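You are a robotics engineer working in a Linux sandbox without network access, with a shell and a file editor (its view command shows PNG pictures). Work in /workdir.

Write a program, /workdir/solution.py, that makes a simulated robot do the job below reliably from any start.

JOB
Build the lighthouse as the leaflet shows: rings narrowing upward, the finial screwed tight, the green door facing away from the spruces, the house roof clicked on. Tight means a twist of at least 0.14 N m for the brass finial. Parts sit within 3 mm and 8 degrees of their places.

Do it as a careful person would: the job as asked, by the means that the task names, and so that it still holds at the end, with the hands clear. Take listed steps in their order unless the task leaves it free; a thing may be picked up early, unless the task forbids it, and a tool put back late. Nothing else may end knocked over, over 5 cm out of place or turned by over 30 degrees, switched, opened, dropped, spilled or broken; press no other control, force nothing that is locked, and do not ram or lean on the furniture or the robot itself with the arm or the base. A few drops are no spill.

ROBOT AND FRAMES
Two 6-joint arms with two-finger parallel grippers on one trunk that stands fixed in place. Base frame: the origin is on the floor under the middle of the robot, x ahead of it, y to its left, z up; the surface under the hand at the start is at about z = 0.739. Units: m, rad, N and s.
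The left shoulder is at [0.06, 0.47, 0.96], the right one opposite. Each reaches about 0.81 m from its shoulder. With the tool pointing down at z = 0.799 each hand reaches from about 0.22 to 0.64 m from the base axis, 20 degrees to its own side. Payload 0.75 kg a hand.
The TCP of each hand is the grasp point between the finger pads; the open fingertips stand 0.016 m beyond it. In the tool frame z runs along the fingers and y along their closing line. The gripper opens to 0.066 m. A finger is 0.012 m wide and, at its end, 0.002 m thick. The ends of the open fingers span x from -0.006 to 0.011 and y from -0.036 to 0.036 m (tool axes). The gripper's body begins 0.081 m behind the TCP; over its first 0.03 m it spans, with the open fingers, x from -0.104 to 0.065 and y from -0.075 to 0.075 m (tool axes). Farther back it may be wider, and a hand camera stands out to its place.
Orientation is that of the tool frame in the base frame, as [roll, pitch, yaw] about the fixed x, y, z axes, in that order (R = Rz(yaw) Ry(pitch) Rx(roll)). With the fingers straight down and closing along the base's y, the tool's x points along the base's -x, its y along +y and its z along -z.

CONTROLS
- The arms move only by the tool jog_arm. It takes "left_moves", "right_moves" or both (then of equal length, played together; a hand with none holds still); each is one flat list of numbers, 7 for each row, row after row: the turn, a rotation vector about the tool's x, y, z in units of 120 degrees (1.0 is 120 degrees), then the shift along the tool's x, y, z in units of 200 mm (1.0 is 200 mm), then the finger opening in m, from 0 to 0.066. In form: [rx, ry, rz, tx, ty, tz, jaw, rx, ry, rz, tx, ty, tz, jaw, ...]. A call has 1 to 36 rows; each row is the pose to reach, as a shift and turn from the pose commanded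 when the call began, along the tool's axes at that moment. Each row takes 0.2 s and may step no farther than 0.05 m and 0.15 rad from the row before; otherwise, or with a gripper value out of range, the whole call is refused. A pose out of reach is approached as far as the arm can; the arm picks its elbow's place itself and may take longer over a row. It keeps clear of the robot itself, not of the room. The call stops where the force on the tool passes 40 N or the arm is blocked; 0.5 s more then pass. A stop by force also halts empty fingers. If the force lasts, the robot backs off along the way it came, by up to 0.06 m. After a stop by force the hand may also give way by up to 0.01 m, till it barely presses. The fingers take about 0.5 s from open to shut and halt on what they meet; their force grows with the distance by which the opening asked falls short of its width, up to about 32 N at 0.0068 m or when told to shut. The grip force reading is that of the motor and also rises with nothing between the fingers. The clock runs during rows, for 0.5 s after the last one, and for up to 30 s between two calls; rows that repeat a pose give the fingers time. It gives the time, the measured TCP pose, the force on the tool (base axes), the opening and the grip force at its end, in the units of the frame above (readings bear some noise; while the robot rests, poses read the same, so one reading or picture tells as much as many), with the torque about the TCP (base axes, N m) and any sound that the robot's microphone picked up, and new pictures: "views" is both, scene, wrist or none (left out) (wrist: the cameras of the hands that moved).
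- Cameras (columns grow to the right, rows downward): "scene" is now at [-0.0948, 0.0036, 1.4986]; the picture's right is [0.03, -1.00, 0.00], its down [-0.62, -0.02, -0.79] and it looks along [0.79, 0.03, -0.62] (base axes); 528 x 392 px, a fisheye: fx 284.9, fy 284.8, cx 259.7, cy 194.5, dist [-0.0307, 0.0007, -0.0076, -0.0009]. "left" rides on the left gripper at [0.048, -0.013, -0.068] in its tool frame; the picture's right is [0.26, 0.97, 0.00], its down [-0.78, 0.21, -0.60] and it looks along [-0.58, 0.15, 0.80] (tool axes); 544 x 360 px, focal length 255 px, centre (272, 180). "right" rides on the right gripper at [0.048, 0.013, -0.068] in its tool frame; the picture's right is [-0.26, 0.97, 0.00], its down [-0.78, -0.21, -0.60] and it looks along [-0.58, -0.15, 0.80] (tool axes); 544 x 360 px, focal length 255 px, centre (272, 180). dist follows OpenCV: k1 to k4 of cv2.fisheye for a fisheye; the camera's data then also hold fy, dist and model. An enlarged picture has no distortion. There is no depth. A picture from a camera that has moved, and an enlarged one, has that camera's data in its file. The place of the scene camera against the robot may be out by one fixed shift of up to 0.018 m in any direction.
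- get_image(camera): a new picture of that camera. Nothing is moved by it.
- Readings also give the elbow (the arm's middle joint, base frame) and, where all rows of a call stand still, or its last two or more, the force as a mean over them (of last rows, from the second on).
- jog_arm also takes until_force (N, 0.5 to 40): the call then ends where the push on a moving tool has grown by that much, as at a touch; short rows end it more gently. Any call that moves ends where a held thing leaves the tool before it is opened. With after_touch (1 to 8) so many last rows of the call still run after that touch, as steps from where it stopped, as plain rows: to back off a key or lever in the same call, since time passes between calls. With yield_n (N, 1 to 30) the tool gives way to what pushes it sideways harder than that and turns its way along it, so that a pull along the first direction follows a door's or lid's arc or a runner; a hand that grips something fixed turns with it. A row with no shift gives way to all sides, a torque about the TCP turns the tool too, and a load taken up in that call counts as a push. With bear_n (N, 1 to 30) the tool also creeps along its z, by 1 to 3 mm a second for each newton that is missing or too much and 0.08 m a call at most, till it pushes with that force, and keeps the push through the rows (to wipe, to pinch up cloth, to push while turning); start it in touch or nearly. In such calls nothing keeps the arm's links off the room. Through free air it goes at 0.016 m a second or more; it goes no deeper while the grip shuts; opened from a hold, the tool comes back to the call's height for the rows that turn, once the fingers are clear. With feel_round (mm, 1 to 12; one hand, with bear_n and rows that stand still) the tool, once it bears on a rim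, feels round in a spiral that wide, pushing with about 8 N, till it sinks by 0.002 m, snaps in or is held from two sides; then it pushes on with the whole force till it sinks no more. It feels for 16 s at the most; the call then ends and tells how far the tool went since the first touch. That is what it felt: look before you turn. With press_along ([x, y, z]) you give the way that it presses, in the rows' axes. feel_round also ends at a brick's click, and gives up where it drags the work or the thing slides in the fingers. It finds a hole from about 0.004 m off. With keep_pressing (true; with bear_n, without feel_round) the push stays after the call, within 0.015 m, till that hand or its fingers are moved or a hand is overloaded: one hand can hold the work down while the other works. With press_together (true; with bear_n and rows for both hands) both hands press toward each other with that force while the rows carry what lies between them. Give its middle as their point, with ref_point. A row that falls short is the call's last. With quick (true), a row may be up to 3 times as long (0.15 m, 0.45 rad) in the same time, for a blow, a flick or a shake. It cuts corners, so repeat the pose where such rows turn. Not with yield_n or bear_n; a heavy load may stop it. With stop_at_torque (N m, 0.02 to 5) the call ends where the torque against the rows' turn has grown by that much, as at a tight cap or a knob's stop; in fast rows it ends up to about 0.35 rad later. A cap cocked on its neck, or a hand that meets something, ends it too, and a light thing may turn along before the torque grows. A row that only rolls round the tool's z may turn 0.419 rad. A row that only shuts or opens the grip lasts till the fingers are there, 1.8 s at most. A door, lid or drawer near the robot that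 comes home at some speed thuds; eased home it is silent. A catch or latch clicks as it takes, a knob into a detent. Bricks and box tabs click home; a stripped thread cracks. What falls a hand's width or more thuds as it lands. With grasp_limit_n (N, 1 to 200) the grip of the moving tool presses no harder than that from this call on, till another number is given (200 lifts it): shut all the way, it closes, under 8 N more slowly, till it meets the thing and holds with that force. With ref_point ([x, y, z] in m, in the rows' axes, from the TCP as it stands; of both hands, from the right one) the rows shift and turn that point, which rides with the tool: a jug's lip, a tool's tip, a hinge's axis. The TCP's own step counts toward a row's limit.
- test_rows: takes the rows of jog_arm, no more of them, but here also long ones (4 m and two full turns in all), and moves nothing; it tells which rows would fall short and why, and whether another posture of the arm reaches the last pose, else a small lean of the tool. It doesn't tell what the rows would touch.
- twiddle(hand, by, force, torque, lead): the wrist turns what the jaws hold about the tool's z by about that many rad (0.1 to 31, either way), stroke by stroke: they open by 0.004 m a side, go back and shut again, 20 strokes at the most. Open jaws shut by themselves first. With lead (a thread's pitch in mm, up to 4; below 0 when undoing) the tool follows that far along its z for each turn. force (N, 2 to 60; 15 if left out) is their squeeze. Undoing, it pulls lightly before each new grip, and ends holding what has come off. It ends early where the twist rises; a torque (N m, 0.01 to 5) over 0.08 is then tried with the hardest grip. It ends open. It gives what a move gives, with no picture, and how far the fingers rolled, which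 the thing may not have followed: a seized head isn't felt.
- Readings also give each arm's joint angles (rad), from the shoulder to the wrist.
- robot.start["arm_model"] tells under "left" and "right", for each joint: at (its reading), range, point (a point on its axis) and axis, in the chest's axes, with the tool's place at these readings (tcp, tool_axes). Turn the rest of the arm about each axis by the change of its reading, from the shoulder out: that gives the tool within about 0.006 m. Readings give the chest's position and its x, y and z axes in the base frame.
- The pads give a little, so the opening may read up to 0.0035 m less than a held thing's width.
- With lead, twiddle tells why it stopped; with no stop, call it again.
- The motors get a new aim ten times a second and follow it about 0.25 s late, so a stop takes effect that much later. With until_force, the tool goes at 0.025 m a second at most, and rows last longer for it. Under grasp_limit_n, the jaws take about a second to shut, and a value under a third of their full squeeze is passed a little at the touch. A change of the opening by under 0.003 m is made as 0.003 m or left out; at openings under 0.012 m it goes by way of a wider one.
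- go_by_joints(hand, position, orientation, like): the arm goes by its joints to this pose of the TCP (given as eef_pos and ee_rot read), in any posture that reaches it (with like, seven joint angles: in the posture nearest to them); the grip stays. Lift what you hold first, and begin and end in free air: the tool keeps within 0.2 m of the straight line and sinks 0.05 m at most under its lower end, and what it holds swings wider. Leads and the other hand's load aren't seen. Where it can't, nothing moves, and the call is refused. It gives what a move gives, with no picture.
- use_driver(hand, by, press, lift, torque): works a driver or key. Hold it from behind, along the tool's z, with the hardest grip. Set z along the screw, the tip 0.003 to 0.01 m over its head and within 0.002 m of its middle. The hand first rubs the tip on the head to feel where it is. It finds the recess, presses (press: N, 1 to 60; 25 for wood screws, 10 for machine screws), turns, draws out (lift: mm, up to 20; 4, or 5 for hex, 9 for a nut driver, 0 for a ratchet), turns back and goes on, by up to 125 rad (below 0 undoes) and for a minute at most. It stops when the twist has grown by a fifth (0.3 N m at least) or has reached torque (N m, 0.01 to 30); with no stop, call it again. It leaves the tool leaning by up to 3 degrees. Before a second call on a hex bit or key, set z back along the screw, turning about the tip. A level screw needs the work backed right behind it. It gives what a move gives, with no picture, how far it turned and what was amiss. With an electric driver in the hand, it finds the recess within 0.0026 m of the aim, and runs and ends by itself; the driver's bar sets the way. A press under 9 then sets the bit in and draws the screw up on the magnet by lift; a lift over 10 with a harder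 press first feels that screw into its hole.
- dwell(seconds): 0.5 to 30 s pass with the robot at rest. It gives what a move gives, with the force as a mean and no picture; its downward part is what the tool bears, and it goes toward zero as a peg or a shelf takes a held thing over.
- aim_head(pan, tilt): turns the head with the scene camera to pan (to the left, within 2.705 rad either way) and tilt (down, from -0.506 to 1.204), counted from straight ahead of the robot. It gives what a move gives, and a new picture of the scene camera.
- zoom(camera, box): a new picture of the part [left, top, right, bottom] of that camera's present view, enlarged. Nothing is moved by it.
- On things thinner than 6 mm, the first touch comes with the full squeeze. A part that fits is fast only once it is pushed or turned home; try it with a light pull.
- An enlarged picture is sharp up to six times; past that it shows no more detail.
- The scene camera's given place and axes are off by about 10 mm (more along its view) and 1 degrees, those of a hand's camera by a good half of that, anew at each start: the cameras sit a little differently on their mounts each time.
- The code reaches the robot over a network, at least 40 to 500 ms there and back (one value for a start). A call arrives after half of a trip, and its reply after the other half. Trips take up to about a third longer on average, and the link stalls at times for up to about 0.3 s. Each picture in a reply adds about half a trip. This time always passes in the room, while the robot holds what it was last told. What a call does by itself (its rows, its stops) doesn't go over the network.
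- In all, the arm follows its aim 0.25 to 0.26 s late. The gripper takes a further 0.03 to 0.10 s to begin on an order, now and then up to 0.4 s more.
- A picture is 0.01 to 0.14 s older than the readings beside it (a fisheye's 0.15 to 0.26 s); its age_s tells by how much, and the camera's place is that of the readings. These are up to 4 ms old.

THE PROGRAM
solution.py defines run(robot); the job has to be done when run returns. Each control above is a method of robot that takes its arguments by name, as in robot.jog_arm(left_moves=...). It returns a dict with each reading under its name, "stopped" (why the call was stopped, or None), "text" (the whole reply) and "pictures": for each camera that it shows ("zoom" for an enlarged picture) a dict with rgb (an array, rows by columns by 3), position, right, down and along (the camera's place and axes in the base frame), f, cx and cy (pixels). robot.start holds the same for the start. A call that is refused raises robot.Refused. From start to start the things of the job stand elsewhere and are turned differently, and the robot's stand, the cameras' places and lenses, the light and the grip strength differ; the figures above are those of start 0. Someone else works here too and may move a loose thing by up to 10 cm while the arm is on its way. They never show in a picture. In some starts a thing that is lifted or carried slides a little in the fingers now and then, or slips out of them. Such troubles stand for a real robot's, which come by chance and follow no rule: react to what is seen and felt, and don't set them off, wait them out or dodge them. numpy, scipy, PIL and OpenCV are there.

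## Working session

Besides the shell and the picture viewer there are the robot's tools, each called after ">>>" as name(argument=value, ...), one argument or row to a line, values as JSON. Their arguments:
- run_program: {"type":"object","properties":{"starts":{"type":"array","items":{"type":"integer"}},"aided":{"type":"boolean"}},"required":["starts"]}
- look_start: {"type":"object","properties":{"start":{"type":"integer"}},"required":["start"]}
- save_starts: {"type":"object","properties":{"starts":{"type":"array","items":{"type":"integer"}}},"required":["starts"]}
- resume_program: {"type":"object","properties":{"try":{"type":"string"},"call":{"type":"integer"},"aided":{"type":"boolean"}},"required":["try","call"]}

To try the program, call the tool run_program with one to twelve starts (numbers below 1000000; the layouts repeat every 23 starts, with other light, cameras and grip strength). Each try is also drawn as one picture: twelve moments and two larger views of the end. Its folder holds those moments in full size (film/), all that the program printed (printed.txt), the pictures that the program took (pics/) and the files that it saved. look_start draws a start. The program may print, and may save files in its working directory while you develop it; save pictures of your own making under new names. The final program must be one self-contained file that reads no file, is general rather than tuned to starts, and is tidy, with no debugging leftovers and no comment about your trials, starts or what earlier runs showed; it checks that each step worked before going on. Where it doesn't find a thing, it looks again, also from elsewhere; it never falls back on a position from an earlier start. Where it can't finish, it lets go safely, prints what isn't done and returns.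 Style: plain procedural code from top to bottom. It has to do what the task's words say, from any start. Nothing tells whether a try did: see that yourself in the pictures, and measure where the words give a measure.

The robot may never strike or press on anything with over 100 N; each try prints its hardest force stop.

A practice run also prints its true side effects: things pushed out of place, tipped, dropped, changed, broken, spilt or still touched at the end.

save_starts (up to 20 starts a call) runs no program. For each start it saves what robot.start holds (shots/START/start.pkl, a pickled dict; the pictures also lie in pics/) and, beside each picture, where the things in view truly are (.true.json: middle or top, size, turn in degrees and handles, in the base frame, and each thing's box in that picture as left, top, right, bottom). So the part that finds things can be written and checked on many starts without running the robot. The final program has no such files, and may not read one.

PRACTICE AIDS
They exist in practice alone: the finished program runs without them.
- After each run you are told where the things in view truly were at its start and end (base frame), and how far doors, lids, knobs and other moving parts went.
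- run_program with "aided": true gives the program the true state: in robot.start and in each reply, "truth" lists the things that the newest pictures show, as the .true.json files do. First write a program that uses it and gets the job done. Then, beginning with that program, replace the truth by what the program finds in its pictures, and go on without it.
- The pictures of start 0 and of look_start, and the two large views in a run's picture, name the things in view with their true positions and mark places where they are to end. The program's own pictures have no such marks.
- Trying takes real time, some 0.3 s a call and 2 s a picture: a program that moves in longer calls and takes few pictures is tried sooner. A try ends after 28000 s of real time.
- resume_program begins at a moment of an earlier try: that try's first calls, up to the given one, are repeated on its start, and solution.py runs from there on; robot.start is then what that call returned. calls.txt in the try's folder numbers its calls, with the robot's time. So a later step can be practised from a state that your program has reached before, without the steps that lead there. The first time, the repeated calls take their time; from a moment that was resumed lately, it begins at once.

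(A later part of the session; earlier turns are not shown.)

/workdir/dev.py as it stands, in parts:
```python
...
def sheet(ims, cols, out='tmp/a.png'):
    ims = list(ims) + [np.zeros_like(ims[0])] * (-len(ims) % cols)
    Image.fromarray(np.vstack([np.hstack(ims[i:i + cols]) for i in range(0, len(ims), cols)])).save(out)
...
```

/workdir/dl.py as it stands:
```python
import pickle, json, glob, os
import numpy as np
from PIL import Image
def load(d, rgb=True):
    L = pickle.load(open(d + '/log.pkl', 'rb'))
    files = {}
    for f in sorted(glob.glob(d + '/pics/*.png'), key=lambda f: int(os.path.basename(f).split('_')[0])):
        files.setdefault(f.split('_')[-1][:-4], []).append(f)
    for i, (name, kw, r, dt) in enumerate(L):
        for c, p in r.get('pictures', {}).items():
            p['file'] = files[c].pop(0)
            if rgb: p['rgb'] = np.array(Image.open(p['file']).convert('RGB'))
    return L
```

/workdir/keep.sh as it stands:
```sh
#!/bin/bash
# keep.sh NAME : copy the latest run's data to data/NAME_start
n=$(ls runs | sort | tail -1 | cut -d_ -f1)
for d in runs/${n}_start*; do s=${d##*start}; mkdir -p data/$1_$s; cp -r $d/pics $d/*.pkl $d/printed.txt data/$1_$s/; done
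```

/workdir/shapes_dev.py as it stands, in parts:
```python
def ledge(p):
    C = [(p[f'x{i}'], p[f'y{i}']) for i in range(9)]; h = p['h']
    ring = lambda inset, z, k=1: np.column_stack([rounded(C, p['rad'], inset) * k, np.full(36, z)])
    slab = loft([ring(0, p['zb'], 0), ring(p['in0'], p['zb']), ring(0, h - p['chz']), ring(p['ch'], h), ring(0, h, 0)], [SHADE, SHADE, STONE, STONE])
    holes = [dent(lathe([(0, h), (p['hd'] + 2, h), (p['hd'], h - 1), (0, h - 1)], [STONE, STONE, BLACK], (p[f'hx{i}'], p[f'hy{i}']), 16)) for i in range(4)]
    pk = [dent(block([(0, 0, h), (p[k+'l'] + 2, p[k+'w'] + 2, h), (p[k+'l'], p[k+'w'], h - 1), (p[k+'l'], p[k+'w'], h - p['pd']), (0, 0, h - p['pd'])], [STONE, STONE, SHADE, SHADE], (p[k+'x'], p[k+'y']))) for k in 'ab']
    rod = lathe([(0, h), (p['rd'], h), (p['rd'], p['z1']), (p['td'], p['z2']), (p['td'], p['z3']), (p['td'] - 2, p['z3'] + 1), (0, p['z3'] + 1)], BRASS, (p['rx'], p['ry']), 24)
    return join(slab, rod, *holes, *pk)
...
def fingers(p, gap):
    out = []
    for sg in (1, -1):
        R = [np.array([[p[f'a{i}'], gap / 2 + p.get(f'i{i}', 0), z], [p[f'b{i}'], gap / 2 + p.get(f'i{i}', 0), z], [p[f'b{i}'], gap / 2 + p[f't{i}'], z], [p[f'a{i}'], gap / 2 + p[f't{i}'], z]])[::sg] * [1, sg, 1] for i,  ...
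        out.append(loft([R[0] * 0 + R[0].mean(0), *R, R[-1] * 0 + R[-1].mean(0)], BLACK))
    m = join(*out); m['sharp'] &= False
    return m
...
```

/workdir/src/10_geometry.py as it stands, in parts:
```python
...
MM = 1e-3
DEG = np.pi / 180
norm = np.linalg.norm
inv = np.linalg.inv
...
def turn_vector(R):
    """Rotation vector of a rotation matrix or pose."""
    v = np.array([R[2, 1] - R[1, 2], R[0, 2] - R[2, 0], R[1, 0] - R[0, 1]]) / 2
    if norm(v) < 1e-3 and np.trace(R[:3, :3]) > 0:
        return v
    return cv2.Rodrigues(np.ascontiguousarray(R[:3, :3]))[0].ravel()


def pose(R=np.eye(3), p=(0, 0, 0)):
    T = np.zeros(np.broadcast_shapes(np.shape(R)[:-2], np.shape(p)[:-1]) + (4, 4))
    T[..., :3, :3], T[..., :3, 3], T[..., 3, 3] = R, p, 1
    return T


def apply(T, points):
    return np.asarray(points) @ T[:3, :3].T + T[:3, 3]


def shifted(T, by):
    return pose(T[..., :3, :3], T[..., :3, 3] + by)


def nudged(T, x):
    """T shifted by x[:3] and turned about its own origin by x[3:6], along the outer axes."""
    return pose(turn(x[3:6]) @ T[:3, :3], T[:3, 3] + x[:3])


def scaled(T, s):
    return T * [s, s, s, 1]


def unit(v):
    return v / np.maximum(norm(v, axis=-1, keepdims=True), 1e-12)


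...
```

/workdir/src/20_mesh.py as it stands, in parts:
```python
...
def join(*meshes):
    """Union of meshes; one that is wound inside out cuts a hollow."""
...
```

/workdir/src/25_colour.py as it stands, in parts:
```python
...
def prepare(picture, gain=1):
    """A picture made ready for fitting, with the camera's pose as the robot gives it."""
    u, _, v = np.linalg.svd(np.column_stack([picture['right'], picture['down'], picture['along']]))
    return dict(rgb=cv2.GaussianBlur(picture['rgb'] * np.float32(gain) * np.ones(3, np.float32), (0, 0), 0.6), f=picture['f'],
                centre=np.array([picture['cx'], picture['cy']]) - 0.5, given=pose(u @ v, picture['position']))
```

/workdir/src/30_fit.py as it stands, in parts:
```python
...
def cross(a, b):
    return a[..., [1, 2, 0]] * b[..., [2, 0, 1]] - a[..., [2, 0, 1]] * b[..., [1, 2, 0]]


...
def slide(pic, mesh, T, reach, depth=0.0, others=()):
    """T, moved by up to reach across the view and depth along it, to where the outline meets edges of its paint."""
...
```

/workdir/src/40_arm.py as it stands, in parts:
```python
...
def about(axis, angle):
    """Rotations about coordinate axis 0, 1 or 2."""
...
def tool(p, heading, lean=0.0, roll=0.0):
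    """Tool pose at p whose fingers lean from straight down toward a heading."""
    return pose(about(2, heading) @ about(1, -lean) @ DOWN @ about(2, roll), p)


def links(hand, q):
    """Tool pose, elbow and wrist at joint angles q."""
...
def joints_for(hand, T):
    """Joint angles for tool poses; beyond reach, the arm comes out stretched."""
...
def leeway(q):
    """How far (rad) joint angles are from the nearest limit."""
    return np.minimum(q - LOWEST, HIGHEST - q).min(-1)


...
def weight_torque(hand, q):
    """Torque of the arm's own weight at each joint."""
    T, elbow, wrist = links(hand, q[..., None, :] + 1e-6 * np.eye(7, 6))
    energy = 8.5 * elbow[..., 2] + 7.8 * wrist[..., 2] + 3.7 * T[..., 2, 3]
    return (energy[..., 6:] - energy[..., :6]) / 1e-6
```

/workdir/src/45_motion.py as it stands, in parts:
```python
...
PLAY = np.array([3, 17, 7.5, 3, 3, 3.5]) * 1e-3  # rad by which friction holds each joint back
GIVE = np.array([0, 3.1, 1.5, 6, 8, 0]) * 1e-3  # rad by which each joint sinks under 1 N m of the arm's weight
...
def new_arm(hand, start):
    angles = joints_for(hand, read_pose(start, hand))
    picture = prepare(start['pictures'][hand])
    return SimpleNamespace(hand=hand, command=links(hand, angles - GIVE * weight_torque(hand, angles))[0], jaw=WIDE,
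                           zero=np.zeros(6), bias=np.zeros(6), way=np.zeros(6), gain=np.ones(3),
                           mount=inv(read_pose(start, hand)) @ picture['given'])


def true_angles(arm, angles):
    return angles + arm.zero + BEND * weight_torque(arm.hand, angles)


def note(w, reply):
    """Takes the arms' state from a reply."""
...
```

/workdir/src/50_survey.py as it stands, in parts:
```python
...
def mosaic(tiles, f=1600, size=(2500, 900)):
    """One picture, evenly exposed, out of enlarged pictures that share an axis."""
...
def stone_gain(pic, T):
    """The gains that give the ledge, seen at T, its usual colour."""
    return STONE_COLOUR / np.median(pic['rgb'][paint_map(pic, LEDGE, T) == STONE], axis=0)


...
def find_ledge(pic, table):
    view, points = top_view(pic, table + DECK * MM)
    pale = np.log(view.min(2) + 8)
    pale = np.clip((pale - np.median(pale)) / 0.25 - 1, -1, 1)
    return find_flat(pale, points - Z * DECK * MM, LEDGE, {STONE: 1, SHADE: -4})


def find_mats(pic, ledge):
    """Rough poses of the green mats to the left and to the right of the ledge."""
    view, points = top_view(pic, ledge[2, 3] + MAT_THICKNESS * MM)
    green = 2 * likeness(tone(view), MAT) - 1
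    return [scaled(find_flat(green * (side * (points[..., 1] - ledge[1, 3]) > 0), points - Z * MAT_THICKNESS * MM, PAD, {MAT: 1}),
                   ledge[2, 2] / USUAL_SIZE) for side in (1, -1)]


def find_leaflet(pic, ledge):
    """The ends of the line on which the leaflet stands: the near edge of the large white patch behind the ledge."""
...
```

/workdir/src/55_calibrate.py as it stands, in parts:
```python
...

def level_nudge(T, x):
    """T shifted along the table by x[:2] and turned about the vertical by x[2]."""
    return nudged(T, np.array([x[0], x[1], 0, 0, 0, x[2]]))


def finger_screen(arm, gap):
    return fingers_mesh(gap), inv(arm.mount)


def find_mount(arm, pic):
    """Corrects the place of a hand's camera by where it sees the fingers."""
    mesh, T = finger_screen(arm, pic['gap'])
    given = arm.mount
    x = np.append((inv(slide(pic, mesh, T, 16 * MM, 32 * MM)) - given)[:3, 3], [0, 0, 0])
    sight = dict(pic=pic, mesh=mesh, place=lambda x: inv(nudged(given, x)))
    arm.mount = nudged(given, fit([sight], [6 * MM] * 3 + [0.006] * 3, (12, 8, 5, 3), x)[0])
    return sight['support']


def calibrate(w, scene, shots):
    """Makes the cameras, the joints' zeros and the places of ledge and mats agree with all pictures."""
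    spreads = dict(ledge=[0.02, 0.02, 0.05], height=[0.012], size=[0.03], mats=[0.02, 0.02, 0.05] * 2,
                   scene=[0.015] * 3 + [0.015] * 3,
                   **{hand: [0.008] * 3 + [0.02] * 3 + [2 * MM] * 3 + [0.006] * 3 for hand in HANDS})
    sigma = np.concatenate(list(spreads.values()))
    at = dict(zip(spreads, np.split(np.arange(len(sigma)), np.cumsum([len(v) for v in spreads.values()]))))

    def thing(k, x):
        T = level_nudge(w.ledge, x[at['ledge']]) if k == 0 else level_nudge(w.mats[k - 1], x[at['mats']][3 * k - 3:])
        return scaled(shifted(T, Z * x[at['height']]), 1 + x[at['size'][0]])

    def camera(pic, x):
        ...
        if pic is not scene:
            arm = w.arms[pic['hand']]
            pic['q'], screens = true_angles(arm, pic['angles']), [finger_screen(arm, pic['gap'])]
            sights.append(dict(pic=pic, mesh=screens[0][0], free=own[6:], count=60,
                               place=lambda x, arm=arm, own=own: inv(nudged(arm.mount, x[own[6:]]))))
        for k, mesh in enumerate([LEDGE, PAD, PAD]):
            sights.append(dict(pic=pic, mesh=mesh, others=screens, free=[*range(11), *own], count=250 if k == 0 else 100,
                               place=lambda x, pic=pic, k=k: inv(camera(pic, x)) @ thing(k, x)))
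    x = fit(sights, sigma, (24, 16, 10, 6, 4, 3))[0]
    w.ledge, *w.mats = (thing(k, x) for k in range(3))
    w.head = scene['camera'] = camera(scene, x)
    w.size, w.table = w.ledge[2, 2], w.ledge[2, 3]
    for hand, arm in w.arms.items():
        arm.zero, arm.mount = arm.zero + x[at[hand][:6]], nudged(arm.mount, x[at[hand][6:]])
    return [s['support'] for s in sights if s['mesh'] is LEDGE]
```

```bash
cd /workdir && cat > src/42_room.py <<'E'
# ---------------------------------------------------------------- keeping clear of things


def surface(V, F, spacing):
    """Points spread evenly over triangles, and the triangle of each."""
    a, b, c = V[F].transpose(1, 0, 2)
    area = np.cumsum(norm(cross(b - a, c - a), axis=1)) / 2
    k = np.arange(0.5, area[-1] / spacing ** 2)
    face = np.searchsorted(area, k * spacing ** 2)
    u = np.sqrt(1 - (area[face] - k * spacing ** 2) / np.diff(area, prepend=0)[face])[:, None]
    v = (k * 0.618034 % 1)[:, None]
    return a[face] * (1 - u) + u * (b[face] * (1 - v) + c[face] * v), face


def shell(V, spacing):
    """Points on the convex hull of corners."""
    hull = ConvexHull(V, qhull_options='QJ')
    return np.concatenate([V[hull.vertices], surface(V, hull.simplices, spacing)[0]])


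def gripper_balls(hand, gap):
    """Centres and radii of balls that fill the gripper, in the tool's frame."""
    balls = []
    for z in (14.5, 12, 9, 5.5, 1.5, -3.5, -10, -18, -28, -42, -58):
        t = (16 - z) / 58.6
        r = np.clip(10.6 * t, 1.5, 11)
        across = np.linspace(min(-6, -1.3 - 19.8 * t) + r, max(11, 8.9 + 11.8 * t, 42 * t - 21) - r, 6 if z > 0 else 4)
        balls += [(x, side * (gap / 2 / MM + 5 * t + r), z, r) for x in across for side in (-1, 1)]
    balls += [(x, y, -86, 17) for x in (-9, 7) for y in range(-63, 64, 18)]
    balls += [(x, y, -116, 22) for x in range(-95, 0, 22) for y in (-8, 8)]
    balls += [(52, -14 * SIDE[hand], -75, 19), (30, -10 * SIDE[hand], -85, 15), (-5, 0, -160, 42)]
    return np.array(balls) * MM


def furniture(w):
    """Points on the ledge, the mats and the leaflet, which leans back."""
    a, b = w.leaflet
    back = unit(np.cross(b - a, Z))
    card = [end + step for end in (a, b) for step in (0 * Z, 0.28 * Z + 0.15 * back, 0.17 * back)]
    return np.concatenate([apply(w.ledge, surface(LEDGE['V'], LEDGE['F'], 2 * MM)[0]), shell(np.array(card), 5 * MM),
                           *(apply(T, surface(PAD['V'], PAD['F'][PAD['N'][:, 2] > -0.5], 2 * MM)[0]) for T in w.mats)])


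def obstacles(w, without=None):
    clouds = [apply(part.T, part.shell) for part in w.parts if part is not without and part.T is not None]
    return cKDTree(np.concatenate([w.furniture, *clouds]))


def clearance(w, room, hand, q, gap, load=np.zeros((0, 4)), enough=0.03):
    """For each row of joint angles, how far arm, gripper and load keep from the table and the obstacles in room."""
    T, elbow, wrist = links(hand, q)
    balls = np.concatenate([gripper_balls(hand, gap), load])
    along = np.linspace(0, 1, 9)[:, None]
    centres = np.concatenate([balls[:, :3] @ T[:, :3, :3].transpose(0, 2, 1) + T[:, None, :3, 3],
                              wrist[:, None] * (1 - along) + elbow[:, None] * along], 1)
    radii = np.append(balls[:, 3], [0.045] * len(along))
    free = np.minimum((centres[..., 2] - radii).min(1) - w.table, enough)
    for low, high in ((0, 0.005), (0.005, 0.012), (0.012, 0.025), (0.025, 0.05)):
        some = (radii >= low) & (radii < high)
        distances = room.query(centres[:, some], distance_upper_bound=radii[some].max() + enough)[0]
        free = np.minimum(free, (distances - radii[some]).min(1))
    return free


def spaced(hand, knots, step, ease=False):
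    """Joint angles along straight stretches between knots, about step (m, or a third of a rad) apart."""
    knots = np.array(knots)
    t = np.linspace(0, len(knots) - 1, 20 * len(knots) - 19)
    fine = np.stack([np.interp(t, range(len(knots)), column) for column in knots.T], 1)
    moves = np.diff(links(hand, fine)[0], axis=0)
    lengths = np.max([norm(moves[:, :3, 3], axis=1), norm(moves[:, :3, :3], axis=(1, 2)) / 4.3,
                      np.abs(np.diff(fine, axis=0)).max(1) / 5], 0)
    run = np.concatenate([[0], np.cumsum(lengths + 1e-9)])
    at = np.linspace(0, 1, int(run[-1] / step) + 2)
    if ease:
        at = np.convolve(np.pad(at, 3, 'edge'), np.ones(4) / 4, 'valid')
    return np.stack([np.interp(at * run[-1], run, column) for column in fine.T], 1)


def withdrawn(hand, q, up, back):
    """Joint angles with the tool raised and drawn toward the shoulder."""
    T = links(hand, q)[0]
    return np.clip(joints_for(hand, shifted(T, up * Z - back * about(2, q[0])[:, 0])), LOWEST, HIGHEST)


def route(w, room, arm, goal):
    """Knots of a way to the joint angles goal that keeps well clear of everything, or else of the roomiest way."""
    best = (-np.inf,)
    for up, back in sorted(itertools.product((0, 0.04, 0.1, 0.18, 0.28), (0, 0.06, 0.14, 0.24)), key=sum):
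        first, last = withdrawn(arm.hand, arm.q, up, back), withdrawn(arm.hand, goal, up, back)
        for via in ([last], [first], [first, last]) if up + back else ([],):
            path = spaced(arm.hand, [arm.q, *via, goal], 0.015)
            free = clearance(w, room, arm.hand, path, max(arm.gap, arm.jaw), arm.load)
            widening = np.arange(len(path)) * 2.5 * MM - 2 * MM
            spare = (free - np.minimum(0.028, np.minimum(free[0] + widening, free[-1] + widening[::-1]))).min()
            if spare > best[0]:
                best = spare, [*via, goal]
            if spare > 0:
                return best[1]
    return best[1]


E
python3 - <<'E'
s=open('/workdir/src/45_motion.py').read()
s=s.replace("zero=np.zeros(6), bias=np.zeros(6), way=np.zeros(6), gain=np.ones(3),","zero=np.zeros(6), bias=np.zeros(6), play=0.8 * PLAY, way=np.zeros(6), gain=np.ones(3), load=np.zeros((0, 4)),")
s+='''def send(w, arm, commands, **options):
    """Plays commanded joint angles as rows of jog_arm; tells whether all were played."""
    knots = [joints_for(arm.hand, arm.command), *commands]
    poses = links(arm.hand, np.concatenate([spaced(arm.hand, pair, 0.047)[1:] for pair in zip(knots, knots[1:])]))[0]
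    for k in range(0, len(poses), 36):
        rows = [[*turn_vector(T) / (120 * DEG), *T[:3, 3] / 0.2, arm.jaw] for T in inv(arm.command) @ poses[k:k + 36]]
        reply = note(w, w.robot.jog_arm(**{arm.hand + '_moves': np.ravel(rows).tolist()}, **options))
        arm.command = poses[k:k + 36][-1]
        if reply['stopped'] or 'out of reach' in reply['text']:
            arm.command = links(arm.hand, arm.angles - lag(arm, arm.angles, arm.way))[0]
            return False
    return True


def lag(arm, angles, way):
    """How far the joints read from their commands; way tells, from -1 to 1, how each is pulled against its friction."""
    return GIVE * weight_torque(arm.hand, angles) - arm.play * way + arm.bias


def follow(w, arm, knots, step=0.04, learn=True, **options):
    """Moves through true joint angles, leading each joint by its lag, and learns from where it comes to rest."""
    path = spaced(arm.hand, [arm.q, *knots], step, ease=step > 0.01)
    path = 2 * path - true_angles(arm, path)
    ways = [arm.way]
    for change in np.diff(path, axis=0):
        ways.append(np.clip(ways[-1] + change / 0.0015, -1, 1))
    arm.way = ways[-1]
    commands = (path - lag(arm, path, np.array(ways)))[1:]
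    done = send(w, arm, [*commands, commands[-1]], **options)
    if done and learn:
        miss = np.clip(arm.angles - path[-1], -0.05, 0.05) * (np.abs(arm.way) > 0.9)
        arm.bias = arm.bias + 0.6 * miss
        arm.play = np.clip(arm.play - 0.2 * np.clip(miss, -0.01, 0.01) * arm.way, 0.2 * PLAY, 2 * PLAY)
    return done


def travel(w, arm, goal, room=None, **options):
    return follow(w, arm, route(w, room or obstacles(w), arm, goal), **options)


def line(arm, T):
    """Joint angles along the straight way from the tool's present pose to T."""
    x = np.append(T[:3, 3] - arm.tcp[:3, 3], turn_vector(T[:3, :3] @ arm.tcp[:3, :3].T))
    return joints_for(arm.hand, np.array([nudged(arm.tcp, x * t) for t in np.linspace(0, 1, 13)[1:]]))


def settle(w, arm, T, within=0.8 * MM, tries=5):
    """Corrects the tool's pose in free air until it is near enough to T."""
    for _ in range(tries):
        if norm((T - arm.tcp)[:3, 3]) < within and norm(T - arm.tcp) < 0.012:
            break
        follow(w, arm, [joints_for(arm.hand, T)], 0.005)


def park(w, arm):
    goal = joints_for(arm.hand, tool([0.25, 0.68 * SIDE[arm.hand], 1.0], 40 * DEG * SIDE[arm.hand]))
    if np.abs(goal - arm.q).max() > 0.2:
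        follow(w, arm, [goal] if w.furniture is None else route(w, obstacles(w), arm, goal))


'''
open('/workdir/src/45_motion.py','w').write(s)
E
cat exp/e4.py | head -50; python3 - <<'E'
import sys; sys.path.insert(0,'/workdir')
from dl import *
L=load('/workdir/data/sv_0',False)
for n,kw,r,dt in L[2:6]:
    print(n,{k:v for k,v in kw.items() if k not in('cmd','last')},list(r.keys()),{c:{k:v for k,v in p.items()} for c,p in r['pictures'].items()})
print(L[1][2]['text'])
E
```

```text
def run(robot):
    begin(robot)
    rng = np.random.default_rng(0)
    led = np.array([t for t in robot.start['truth'] if t['name'] == 'granite ledge'][0]['centre'])
    park = dict(left=tool([0.25, 0.68, 1.0], 40), right=tool([0.25, -0.68, 1.0], -40))
    move(hold=2, **park)
    sc = call('aim_head', pan=0.0, tilt=0.9)['pictures']['scene']
    call('dwell', seconds=1.0)
    zoom('scene', project(sc, [led[0], led[1], 0.80]), 48, 'ledge')
    for h, sg in (('right', 1), ('left', -1)):
        jmove(h, tool([0.33, -0.2 * sg, 1.0], 40 * sg))
        k = 0
        while k < (36 if h == 'right' else 16):
            p = np.array([rng.uniform(0.3, 0.42), -sg * rng.uniform(-0.02, 0.3), rng.uniform(0.88, 1.05)])
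            T = tool(p, sg * rng.uniform(10, 90), rng.uniform(-15, 45), rng.uniform(-100, 100))
            try: q = ik(h, T)
            except AssertionError: continue
            c = T @ [0.048, 0.013 * sg, -0.068, 1]; a = T[:3, :3] @ [-0.58, -0.15 * sg, 0.8]; dn = T[:3, :3] @ [-0.78, -0.21 * sg, -0.6]
            d = np.array([led[0], led[1], 0.76]) - c[:3]; d /= np.linalg.norm(d)
            if q[4] < 0.35 or q[4] > 2.1 or abs(q[5]) > 2.9 or d @ (a - 0.3 * dn) / 1.044 < 0.95: continue
            k += 1
            jmove(h, T, hold=3)
            call('get_image', camera=h, tag='cal')
        if h == 'right':
            p = np.array([0.43, -0.08, 0.87])
            jmove(h, tool(p, 40, 10), hold=2); show('down')
            call('dwell', seconds=1.0); show('dwell')
            for ax in range(3):
                for s in (2, 2, 2, 2, 2, -2, -2, -2, -2, -2):
                    p[ax] += 0.001 * s
                    jmove(h, tool(p, 40, 10), hold=2, views='wrist', tag='step'); show(f'ax{ax} {s}')
        jmove(h, tool([0.33, -0.2 * sg, 1.0], 40 * sg))
        jmove(h, park[h])
    finish()
aim_head {'pan': 0.0, 'tilt': 0.9, 'tag': None} ['stopped', 'text', 'time_s', 'left_eef_pos', 'left_ee_rot', 'left_contact_force', 'left_torque', 'left_finger_gap', 'left_grip_force', 'left_joint angles', 'left_elbow', 'right_eef_pos', 'right_ee_rot', 'right_contact_force', 'right_torque', 'right_finger_gap', 'right_grip_force', 'right_joint angles', 'right_elbow', 'chest position', 'chest axes', 'head pan, tilt', 'truth', 'pictures'] {'scene': {'position': array([-0.1109,  0.    ,  1.474 ]), 'right': array([ 9.e-04, -1.e+00,  0.e+00]), 'down': array([-7.839e-01, -7.000e-04, -6.209e-01]), 'along': array([ 6.209e-01,  6.000e-04, -7.839e-01]), 'f': 284.9, 'cx': 259.7, 'cy': 194.5, 'fy':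 284.8, 'dist': array([-0.0307,  0.0007, -0.0076, -0.0009]), 'model': 'fisheye', 'age_s': 0.207, 'file': '/workdir/data/sv_0/pics/002_scene.png'}}
dwell {'seconds': 1.0, 'tag': None} ['stopped', 'text', 'time_s', 'left_eef_pos', 'left_ee_rot', 'left_contact_force', 'left_mean force', 'left_torque', 'left_finger_gap', 'left_grip_force', 'left_joint angles', 'left_elbow', 'right_eef_pos', 'right_ee_rot', 'right_contact_force', 'right_mean force', 'right_torque', 'right_finger_gap', 'right_grip_force', 'right_joint angles', 'right_elbow', 'chest position', 'chest axes', 'head pan, tilt', 'truth', 'pictures'] {}
get_image {'camera': 'scene', 'tag': None} ['stopped', 'text', 'taken', 'truth', 'pictures'] {'scene': {'position': array([-0.111,  0.   ,  1.474]), 'right': array([ 9.e-04, -1.e+00,  0.e+00]), 'down': array([-7.840e-01, -7.000e-04, -6.208e-01]), 'along': array([ 6.208e-01,  6.000e-04, -7.840e-01]), 'f': 284.9, 'cx': 259.7, 'cy': 194.5, 'fy': 284.8, 'dist': array([-0.0307,  0.0007, -0.0076, -0.0009]), 'model': 'fisheye', 'age_s': 0.217, 'file': '/workdir/data/sv_0/pics/004_scene.png'}}
zoom {'camera': 'scene', 'box': [94, 127, 163, 196], 'tag': 'survey'} ['stopped', 'text', '5.62 times; it has an f, cx and cy of its own', 'truth', 'pictures'] {'zoom': {'position': array([-0.111,  0.   ,  1.474]), 'right': array([ 9.e-04, -1.e+00,  0.e+00]), 'down': array([-7.840e-01, -7.000e-04, -6.208e-01]), 'along': array([ 6.208e-01,  6.000e-04, -7.840e-01]), 'f': 1601.2, 'cx': 1095.3, 'cy': 482.2, 'age_s': 0.218, 'file': '/workdir/data/sv_0/pics/005_zoom.png'}}
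time_s: 3.9
left_eef_pos: [0.2473, 0.6767, 0.9945]
left_ee_rot: [-3.119, -0.018, -2.443]
left_contact_force: [-1.8, -1.8, -1.5]
left_mean force: [-1.88, -1.48, -0.77]
left_torque: [-0.02, -0.02, 0.03]
left_finger_gap: 0.066
left_grip_force: 0.0
left_joint angles: [-0.848, -0.223, 0.0, 2.035, 0.021, 1.351, -0.157]
left_elbow: [0.054, 0.4639, 1.2658]
right_eef_pos: [0.2479, -0.6763, 0.9976]
right_ee_rot: [3.119, -0.012, 2.442]
right_contact_force: [-2.4, 3.5, -1.5]
right_mean force: [-2.07, 2.29, -1.29]
right_torque: [0.04, 0.11, -0.01]
right_finger_gap: 0.066
right_grip_force: 0.0
right_joint angles: [-0.846, -0.229, 0.0, 2.028, 0.021, 1.358, -0.152]
right_elbow: [0.0539, -0.4629, 1.2662]
left joints allow a turn about the tool's z of: [2.793, -3.142]
right joints allow a turn about the tool's z of: [3.142, -2.793]
chest position: [-0.0001, -0.0001, 0.9599]
chest axes: [[1.0, 0.0, 0.0], [0.0, 1.0, 0.0], [0.0, 0.0, 1.0]]
head pan, tilt: [0.031, 0.667]
```

```bash
cd /workdir && cat >> src/50_survey.py <<'E'
def zoom(w, u, v, half=43):
    """An enlarged picture of the scene camera round the direction (u, v, 1), which its fisheye bends."""
    lens = w.robot.start['pictures']['scene']
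    off_axis = max(np.hypot(u, v), 1e-9)
    angle = np.arctan(off_axis)
    bent = angle * np.polyval([*lens['dist'][::-1], 1], angle ** 2) / off_axis * lens['f']
    half = half / (1 + u * u) * lens['f'] / 285
    centre = np.clip([lens['cx'] + bent * u, lens['cy'] + bent * v], half, np.array(lens['rgb'].shape[1::-1]) - half)
    return w.robot.zoom(camera='scene', box=[int(edge) for edge in (*centre - half, *centre + half)])['pictures']['zoom']


def survey(w):
    """A detailed picture of the whole table."""
    far, near = (0, -0.25, 0.25, -0.5, 0.5), (-0.125, 0.125, -0.375, 0.375, -0.625, 0.625)
    return mosaic([zoom(w, u, -0.125) for u in far] + [zoom(w, u, 0.1) for u in near])


def fit_flat(pic, mesh, T):
    """The support that a thing on the table finds near T, and its pose there."""
    sight = dict(pic=pic, mesh=mesh, place=lambda x: inv(pic['camera']) @ scaled(level_nudge(T, x), 1 + x[3]))
    x = fit([sight], [0.01, 0.01, 0.05, 0.04 if mesh is LEDGE else 0.004], (16, 10, 6, 4))[0]
    return sight['support'], pic['camera'] @ sight['place'](x)


def find_furniture(w, picture):
    """Finds ledge, mats and leaflet as well as the scene camera alone can; returns its picture in true colours."""
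    pic = prepare(picture)
    w.head = pic['camera'] = pic['given']
    rough = find_ledge(pic, w.table)
    w.gain = stone_gain(pic, inv(w.head) @ rough)
    pic = dict(prepare(picture, w.gain), camera=w.head)
    w.ledge = fit_flat(pic, LEDGE, rough)[1]
    w.mats = [max((fit_flat(pic, PAD, T @ pose(about(2, yaw))) for yaw in (0, np.pi / 2)), key=lambda found: found[0])[1]
              for T in find_mats(pic, w.ledge)]
    w.leaflet = find_leaflet(pic, w.ledge)
    w.furniture = furniture(w)
    return pic


E
python3 - <<'E'
s=open('/workdir/src/55_calibrate.py').read()
ln='''def level_nudge(T, x):
    """T shifted along the table by x[:2] and turned about the vertical by x[2]."""
    return nudged(T, np.array([x[0], x[1], 0, 0, 0, x[2]]))


'''
s=s.replace(ln,'')
g=open('/workdir/src/10_geometry.py').read().replace('def scaled(',ln+'def scaled(');open('/workdir/src/10_geometry.py','w').write(g)
s=s.replace("[0.008] * 3 + [0.02] * 3 + [2 * MM]","[0.008] * 3 + [0.02, 0.02, 0.05] + [2 * MM]").replace("(24, 16, 10, 6, 4, 3)","(44, 28, 16, 10, 6, 4, 3)")
s+='''def view_poses(w, room, arm, point, distance, margin):
    """Joint angles, with margin to spare all round, from which a hand's camera sees point past the fingers."""
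    bearing = np.arctan2(*(point - SHOULDER[arm.hand])[1::-1])
    heading, lean, roll = np.array(list(itertools.product((-40, 0, 40), (0, 25, 50), (0, -45, 45, -90, 90, -150, 150)))).T * DEG
    T = tool(point, bearing + heading, lean, roll)
    T = shifted(T, -T[:, :3, :3] @ apply(arm.mount, distance * unit(Z - 0.25 * Y)))
    q = joints_for(arm.hand, T)
    q = q[(leeway(q) > 0.1) & (T[:, 2, 3] > w.table + 0.11 + margin)]
    return q[clearance(w, room, arm.hand, q, WIDE, enough=margin) >= margin]


def hand_picture(w, arm):
    picture = w.robot.get_image(camera=arm.hand)['pictures'][arm.hand]
    return dict(prepare(picture, arm.gain), hand=arm.hand, angles=arm.angles, gap=arm.gap, camera=arm.tcp @ arm.mount)


def look_round(w, arm):
    """Pictures of the ledge and of the arm's own mat, from postures that differ as much as they can."""
    room, mat = obstacles(w), w.mats[HANDS.index(arm.hand)]
    shots = []
    for T, count in ((mat, 4), (w.ledge, 8)):
        options = np.concatenate([view_poses(w, room, arm, T[:3, 3], distance, 0.045) for distance in (0.24, 0.31, 0.38)])
        chosen = [options[0]]
        while len(chosen) < count:
            chosen.append(options[norm((options[:, None] - chosen) * [3, 2, 2, 1, 1, 0.5], axis=2).min(1).argmax()])
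        for q in sorted(chosen, key=lambda q: q[5]):
            travel(w, arm, q, room)
            shots.append(hand_picture(w, arm))
    park(w, arm)
    return shots


def get_bearings(w):
    """Surveys the table and calibrates both arms against it; returns the survey."""
    for arm in w.arms.values():
        park(w, arm)
    w.robot.aim_head(pan=0.0, tilt=0.9)
    note(w, w.robot.dwell(seconds=1.0))
    scene, shots = find_furniture(w, survey(w)), []
    for arm in w.arms.values():
        own = look_round(w, arm)
        find_mount(arm, own)
        gain = np.median([stone_gain(pic, inv(pic['camera']) @ w.ledge) for pic in own[-8:]], axis=0)
        arm.gain = gain / gain[1]
        shots += [dict(pic, rgb=pic['rgb'] * np.float32(arm.gain)) for pic in own]
    supports = calibrate(w, scene, shots)
    print(np.round(supports, 2))
    w.leaflet = find_leaflet(scene, w.ledge)
    w.furniture = furniture(w)
    return scene


'''
old=s[s.index('def find_mount'):s.index('def calibrate')]
s=s.replace(old,'''def find_mount(arm, pics):
    """Corrects the place of a hand's camera by where it sees the open fingers."""
    mesh, T = finger_screen(arm, WIDE)
    given = arm.mount
    shift = np.median([(inv(slide(pic, mesh, T, 16 * MM, 32 * MM)) - given)[:3, 3] for pic in pics[::4]], axis=0)
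    sights = [dict(pic=pic, mesh=mesh, count=60, place=lambda x: inv(nudged(given, x))) for pic in pics]
    arm.mount = nudged(given, fit(sights, [6 * MM] * 3 + [0.006] * 3, (12, 8, 5, 3), [*shift, 0, 0, 0])[0])


''')
open('/workdir/src/55_calibrate.py','w').write(s)
E
cat > src/89_world.py <<'E'
# ---------------------------------------------------------------- the job


def new_world(robot):
    w = SimpleNamespace(robot=robot, arms={hand: new_arm(hand, robot.start) for hand in HANDS}, table=0.739, furniture=None, parts=[])
    note(w, robot.start)
    return w


E
cat > exp/head.py <<'E'
import pickle, time, os, sys
np.set_printoptions(linewidth=200, suppress=True, precision=1)
LOG = []
class Logged:
    def __init__(s, robot):
        s.r = robot; s.start = robot.start; s.Refused = robot.Refused; LOG.append(('start', {}, s.slim(robot.start), 0))
    def slim(s, r):
        r = dict(r); r['pictures'] = {c: {k: v for k, v in p.items() if k != 'rgb'} for c, p in r.get('pictures', {}).items()}; return r
    def __getattr__(s, name):
        def f(**kw):
            t = time.time(); r = getattr(s.r, name)(**kw); LOG.append((name, kw, s.slim(r), time.time() - t)); return r
        return f
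def save(w, name='w.pkl'):
    pickle.dump({k: v for k, v in vars(w).items() if k not in ('robot', 'reply', 'furniture')}, open(name, 'wb')); pickle.dump(LOG, open('log.pkl', 'wb'))
def restore(robot, path):
    w = SimpleNamespace(**pickle.load(open(path, 'rb')), robot=Logged(robot)); w.furniture = furniture(w)
    note(w, robot.start if 'left_eef_pos' in robot.start else w.robot.dwell(seconds=0.5)); return w
def extra(r):
    return ' | '.join(l for l in r['text'].split('\n') if not l.startswith(('time_s', 'left_', 'right_', 'left joints', 'right joints', 'chest', 'head pan')))
def show(w, arm, tag, T=None):
    e = '' if T is None else f"err {(arm.tcp - T)[:3, 3] / MM} dq {(arm.q - joints_for(arm.hand, T)) * 1e3}"
    print(len(LOG) - 1, tag, e, 'F', arm.force, 'gap', round(arm.gap / MM, 1), w.reply[arm.hand + '_grip_force'], extra(w.reply))
E
cat > mk.sh <<'E'
#!/bin/bash
# mk.sh [exp] : build solution.py from src (+ exp/head.py + exp/NAME.py)
cd /workdir; cat src/*.py > solution.py
[ -n "$1" ] && cat exp/head.py exp/$1.py >> solution.py
python3 -c "import solution"
E
chmod +x mk.sh
cat > exp/e6.py <<'E'
def run(robot):
    t=time.time()
    w = new_world(Logged(robot))
    scene = get_bearings(w)
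    note(w, w.robot.dwell(seconds=0.5))
    save(w)
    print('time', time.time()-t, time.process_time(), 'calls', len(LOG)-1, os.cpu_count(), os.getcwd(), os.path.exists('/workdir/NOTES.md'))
    print(w.ledge[:3,3]/MM, w.size)
    for a in w.arms.values(): print('zero', a.zero*1e3, 'bias', a.bias*1e3, 'play', a.play*1e3)
E
./mk.sh e6
```

```text
(no output)
```

>>> run_program(
  starts=[0,1],
  aided=true,
)

```text
start 0: the program ran to its end; ended at 198 s after 73 calls; force stops 0; side effects: none; picture: runs/008_start0/film.png
truly, at the start (base frame, m): granite ledge middle [0.473, -0.054, 0.846], turned -55.0 degrees; tower plinth middle [0.434, 0.137, 0.757], turned -179.0 degrees; large red ring middle [0.559, 0.252, 0.766], turned -95.0 degrees; large white ring middle [0.437, 0.394, 0.758], turned -150.0 degrees; medium red ring middle [0.644, 0.14, 0.766], turned -137.0 degrees; medium white ring middle [0.447, 0.23, 0.766], turned 98.0 degrees; small red ring middle [0.68, 0.298, 0.766], turned 96.0 degrees; small white ring middle [0.52, 0.171, 0.766], turned -129.0 degrees; railed gallery middle [0.566, 0.331, 0.765], turned -95.0 degrees; amber lens middle [0.37, -0.293, 0.75], turned -71.0 degrees; lantern window middle [0.329, -0.409, 0.752], turned 48.0 degrees; lantern dome middle [0.677, 0.225, 0.765], turned 168.0 degrees; keeper house middle [0.485, -0.25, 0.773], turned -55.0 degrees; brick chimney middle [0.362, -0.356, 0.755], turned 102.0 degrees; oil shed middle [0.468, -0.388, 0.773], turned 170.0 degrees; toy spruce middle [0.608, -0.255, 0.779], turned -95.0 degrees
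truly, at the end (base frame, m): granite ledge middle [0.531, -0.068, 0.846], turned -54.0 degrees; tower plinth middle [0.434, 0.137, 0.757], turned -179.0 degrees; large red ring middle [0.559, 0.252, 0.766], turned -95.0 degrees; large white ring middle [0.437, 0.394, 0.758], turned -150.0 degrees; medium red ring middle [0.644, 0.14, 0.766], turned -137.0 degrees; medium white ring middle [0.447, 0.23, 0.766], turned 98.0 degrees; small red ring middle [0.68, 0.298, 0.766], turned 96.0 degrees; small white ring middle [0.52, 0.171, 0.766], turned -129.0 degrees; railed gallery middle [0.566, 0.331, 0.765], turned -95.0 degrees; amber lens middle [0.37, -0.293, 0.75], turned -71.0 degrees; lantern window middle [0.329, -0.409, 0.752], turned 48.0 degrees; lantern dome middle [0.677, 0.225, 0.765], turned 168.0 degrees; keeper house middle [0.485, -0.25, 0.773], turned -55.0 degrees; brick chimney middle [0.362, -0.356, 0.755], turned 102.0 degrees; oil shed middle [0.468, -0.388, 0.773], turned 170.0 degrees; toy spruce middle [0.608, -0.255, 0.779], turned -95.0 degrees
[0.1 0.  0.1 0.  0.  0.7 0.8 0.8 0.7 0.8 0.8 0.7 0.7 0.9 0.7 0.6 0.7 0.8 0.7 0.7 0.7 0.7 0.7 0.7 0.7]
time 176.32787990570068 12.42782849 calls 73 2 /workdir/runs/008_start0 True
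[535.3 -71.8 739.1] 0.9453579671455066
zero [  4.8   6.2 -14.  -27.1 -11.6 -39. ] bias [-1.8 -4.7  6.3  5.8 -5.4 -3.6] play [ 4.  17.   6.2  2.9  3.5  0.7]
zero [  4.9   7.8  -8.6 -30.7  -2.5 -55.6] bias [-0.6  0.5  1.2  2.2 -2.1 -0.1] play [ 3.6 16.6  5.8  5.4  4.8  3.6]

start 1: the program ran to its end; ended at 188 s after 71 calls; force stops 0; side effects: none; picture: runs/008_start1/film.png
truly, at the start (base frame, m): granite ledge middle [0.47, -0.033, 0.844], turned -170.0 degrees; tower plinth middle [0.463, 0.292, 0.759], turned 22.0 degrees; large red ring middle [0.561, 0.297, 0.763], turned 175.0 degrees; large white ring middle [0.4, 0.394, 0.763], turned 41.0 degrees; medium red ring middle [0.613, 0.159, 0.755], turned 167.0 degrees; medium white ring middle [0.379, 0.287, 0.756], turned -101.0 degrees; small red ring middle [0.567, 0.428, 0.755], turned 16.0 degrees; small white ring middle [0.501, 0.182, 0.763], turned -150.0 degrees; railed gallery middle [0.51, 0.372, 0.763], turned -87.0 degrees; amber lens middle [0.368, -0.304, 0.747], turned 19.0 degrees; lantern window middle [0.376, -0.356, 0.749], turned -31.0 degrees; lantern dome middle [0.632, 0.264, 0.763], turned -148.0 degrees; keeper house middle [0.556, -0.192, 0.77], turned -79.0 degrees; brick chimney middle [0.399, -0.404, 0.752], turned -21.0 degrees; oil shed middle [0.678, -0.26, 0.754], turned -21.0 degrees; toy spruce middle [0.63, -0.159, 0.771], turned -32.0 degrees
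truly, at the end (base frame, m): granite ledge middle [0.47, -0.033, 0.844], turned -170.0 degrees; tower plinth middle [0.463, 0.292, 0.759], turned 22.0 degrees; large red ring middle [0.561, 0.297, 0.763], turned 175.0 degrees; large white ring middle [0.4, 0.394, 0.763], turned 41.0 degrees; medium red ring middle [0.613, 0.159, 0.755], turned 167.0 degrees; medium white ring middle [0.379, 0.287, 0.756], turned -101.0 degrees; small red ring middle [0.567, 0.428, 0.755], turned 16.0 degrees; small white ring middle [0.501, 0.182, 0.763], turned -150.0 degrees; railed gallery middle [0.51, 0.372, 0.763], turned -87.0 degrees; amber lens middle [0.368, -0.304, 0.747], turned 19.0 degrees; lantern window middle [0.376, -0.356, 0.749], turned -31.0 degrees; lantern dome middle [0.632, 0.264, 0.763], turned -148.0 degrees; keeper house middle [0.556, -0.192, 0.77], turned -79.0 degrees; oil shed middle [0.678, -0.26, 0.754], turned -21.0 degrees; toy spruce middle [0.63, -0.159, 0.771], turned -32.0 degrees; toy spruce middle [0.469, -0.173, 0.771], turned -41.0 degrees
[0.9 0.  0.7 0.5 0.7 0.7 0.8 0.7 0.8 0.7 0.7 0.7 0.8 0.9 0.7 0.7 0.6 0.7 0.7 0.7 0.8 0.7 0.8 0.7 0.6]
time 166.15226864814758 12.653307648 calls 71 2 /workdir/runs/008_start1 True
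[479.2 -25.9 735.9] 0.9527707451527963
zero [ -9.1  12.1 -14.1  63.5   0.2  12.7] bias [-0.9 -7.2 10.3 -1.2 -0.4 -3.4] play [ 4.2 18.9 13.5  5.1  4.8  4.2]
zero [ -8.8   1.7  -4.2  57.7 -54.8 -14.6] bias [-0.6  0.6  2.8 -1.7  0.2  4.6] play [ 3.1 20.9 10.9  5.   4.1  3.7]
```

```bash
cd /workdir && ./keep.sh e6 && head -20 runs/008_start0/calls.txt | cut -c1-120; ls runs/008_start0 runs/008_start0/pics | head -70 | tr '\n' ' '; cat > tmp/v2.py <<'E'
exec(open('dev.py').read())
L=load('data/e6_0')
P=[(i,r) for i,(n,kw,r,dt) in enumerate(L) if n=='get_image']
for i,(n,kw,r,dt) in enumerate(L[:32]):
    print(i,n,r.get('time_s'),r.get('left_eef_pos'),[t['centre'] for t in r.get('truth',[]) if 'ledge' in t['name']],round(dt,1))
sheet([r['pictures']['left']['rgb'] for i,r in P[:6]],3)
E
python3 tmp/v2.py | tail -17
```

```text
1 4.9 s jog_arm
2 9.2 s jog_arm
3 10.7 s aim_head
4 12.6 s dwell
5 12.8 s zoom
6 13.2 s zoom
7 13.6 s zoom
8 14.0 s zoom
9 14.4 s zoom
10 14.8 s zoom
11 15.2 s zoom
12 15.7 s zoom
13 16.1 s zoom
14 16.4 s zoom
15 16.9 s zoom
16 23.7 s jog_arm
17 24.0 s get_image
18 30.8 s jog_arm
19 31.0 s get_image
20 37.1 s jog_arm
runs/008_start0: calls.txt film film.png log.pkl pics printed.txt solution.py w.pkl  runs/008_start0/pics: 000_left.json 000_left.png 000_right.json 000_right.png 000_scene.json 000_scene.png 004_scene.json 004_scene.png 006_zoom.json 006_zoom.png 007_zoom.json 007_zoom.png 008_zoom.json 008_zoom.png 009_zoom.json 009_zoom.png 010_zoom.json 010_zoom.png 011_zoom.json 011_zoom.png 012_zoom.json 012_zoom.png 013_zoom.json 013_zoom.png 014_zoom.json 014_zoom.png 016_zoom.json 016_zoom.png 017_zoom.json 017_zoom.png 020_left.json 020_left.png 023_left.json 023_left.png 026_left.json 026_left.png 030_left.json 030_left.png 034_left.json 034_left.png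 037_left.json 037_left.png 040_left.json 040_left.png 042_left.json 042_left.png 045_left.json 045_left.png 048_left.json 048_left.png 051_left.json 051_left.png 053_left.json 053_left.png 060_right.json 060_right.png 063_right.json 063_right.png 067_right.json 15 zoom None None [[0.473, -0.054, 0.846]] 0.9
16 jog_arm 23.7 [0.5659, 0.2819, 0.895] [[0.473, -0.054, 0.846]] 4.6
17 get_image None None [[0.473, -0.054, 0.846]] 1.1
18 jog_arm 30.8 [0.3349, 0.2787, 0.8983] [[0.473, -0.054, 0.846]] 4.6
19 get_image None None [[0.473, -0.054, 0.846]] 1.2
20 jog_arm 37.1 [0.4081, 0.3945, 0.9406] [[0.473, -0.054, 0.846]] 4.3
21 get_image None None [[0.473, -0.054, 0.846]] 1.0
22 jog_arm 45.6 [0.563, 0.2299, 1.0346] [[0.473, -0.054, 0.846]] 5.9
23 jog_arm 46.6 [0.563, 0.2298, 1.0346] [[0.473, -0.054, 0.846]] 1.0
24 get_image None None [[0.473, -0.054, 0.846]] 0.5
25 jog_arm 55.4 [0.4601, 0.0479, 1.0059] [[0.531, -0.068, 0.846]] 6.0
26 jog_arm 58.8 [0.4636, -0.0358, 0.9657] [[0.531, -0.068, 0.846]] 2.6
27 get_image None None [[0.531, -0.068, 0.846]] 0.5
28 jog_arm 63.1 [0.5677, 0.1262, 0.9704] [[0.531, -0.068, 0.846]] 2.9
29 get_image None None [[0.531, -0.068, 0.846]] 1.0
30 jog_arm 70.2 [0.2897, -0.0397, 0.9525] [[0.531, -0.068, 0.846]] 4.9
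31 get_image None None [[0.531, -0.068, 0.846]] 0.9
```

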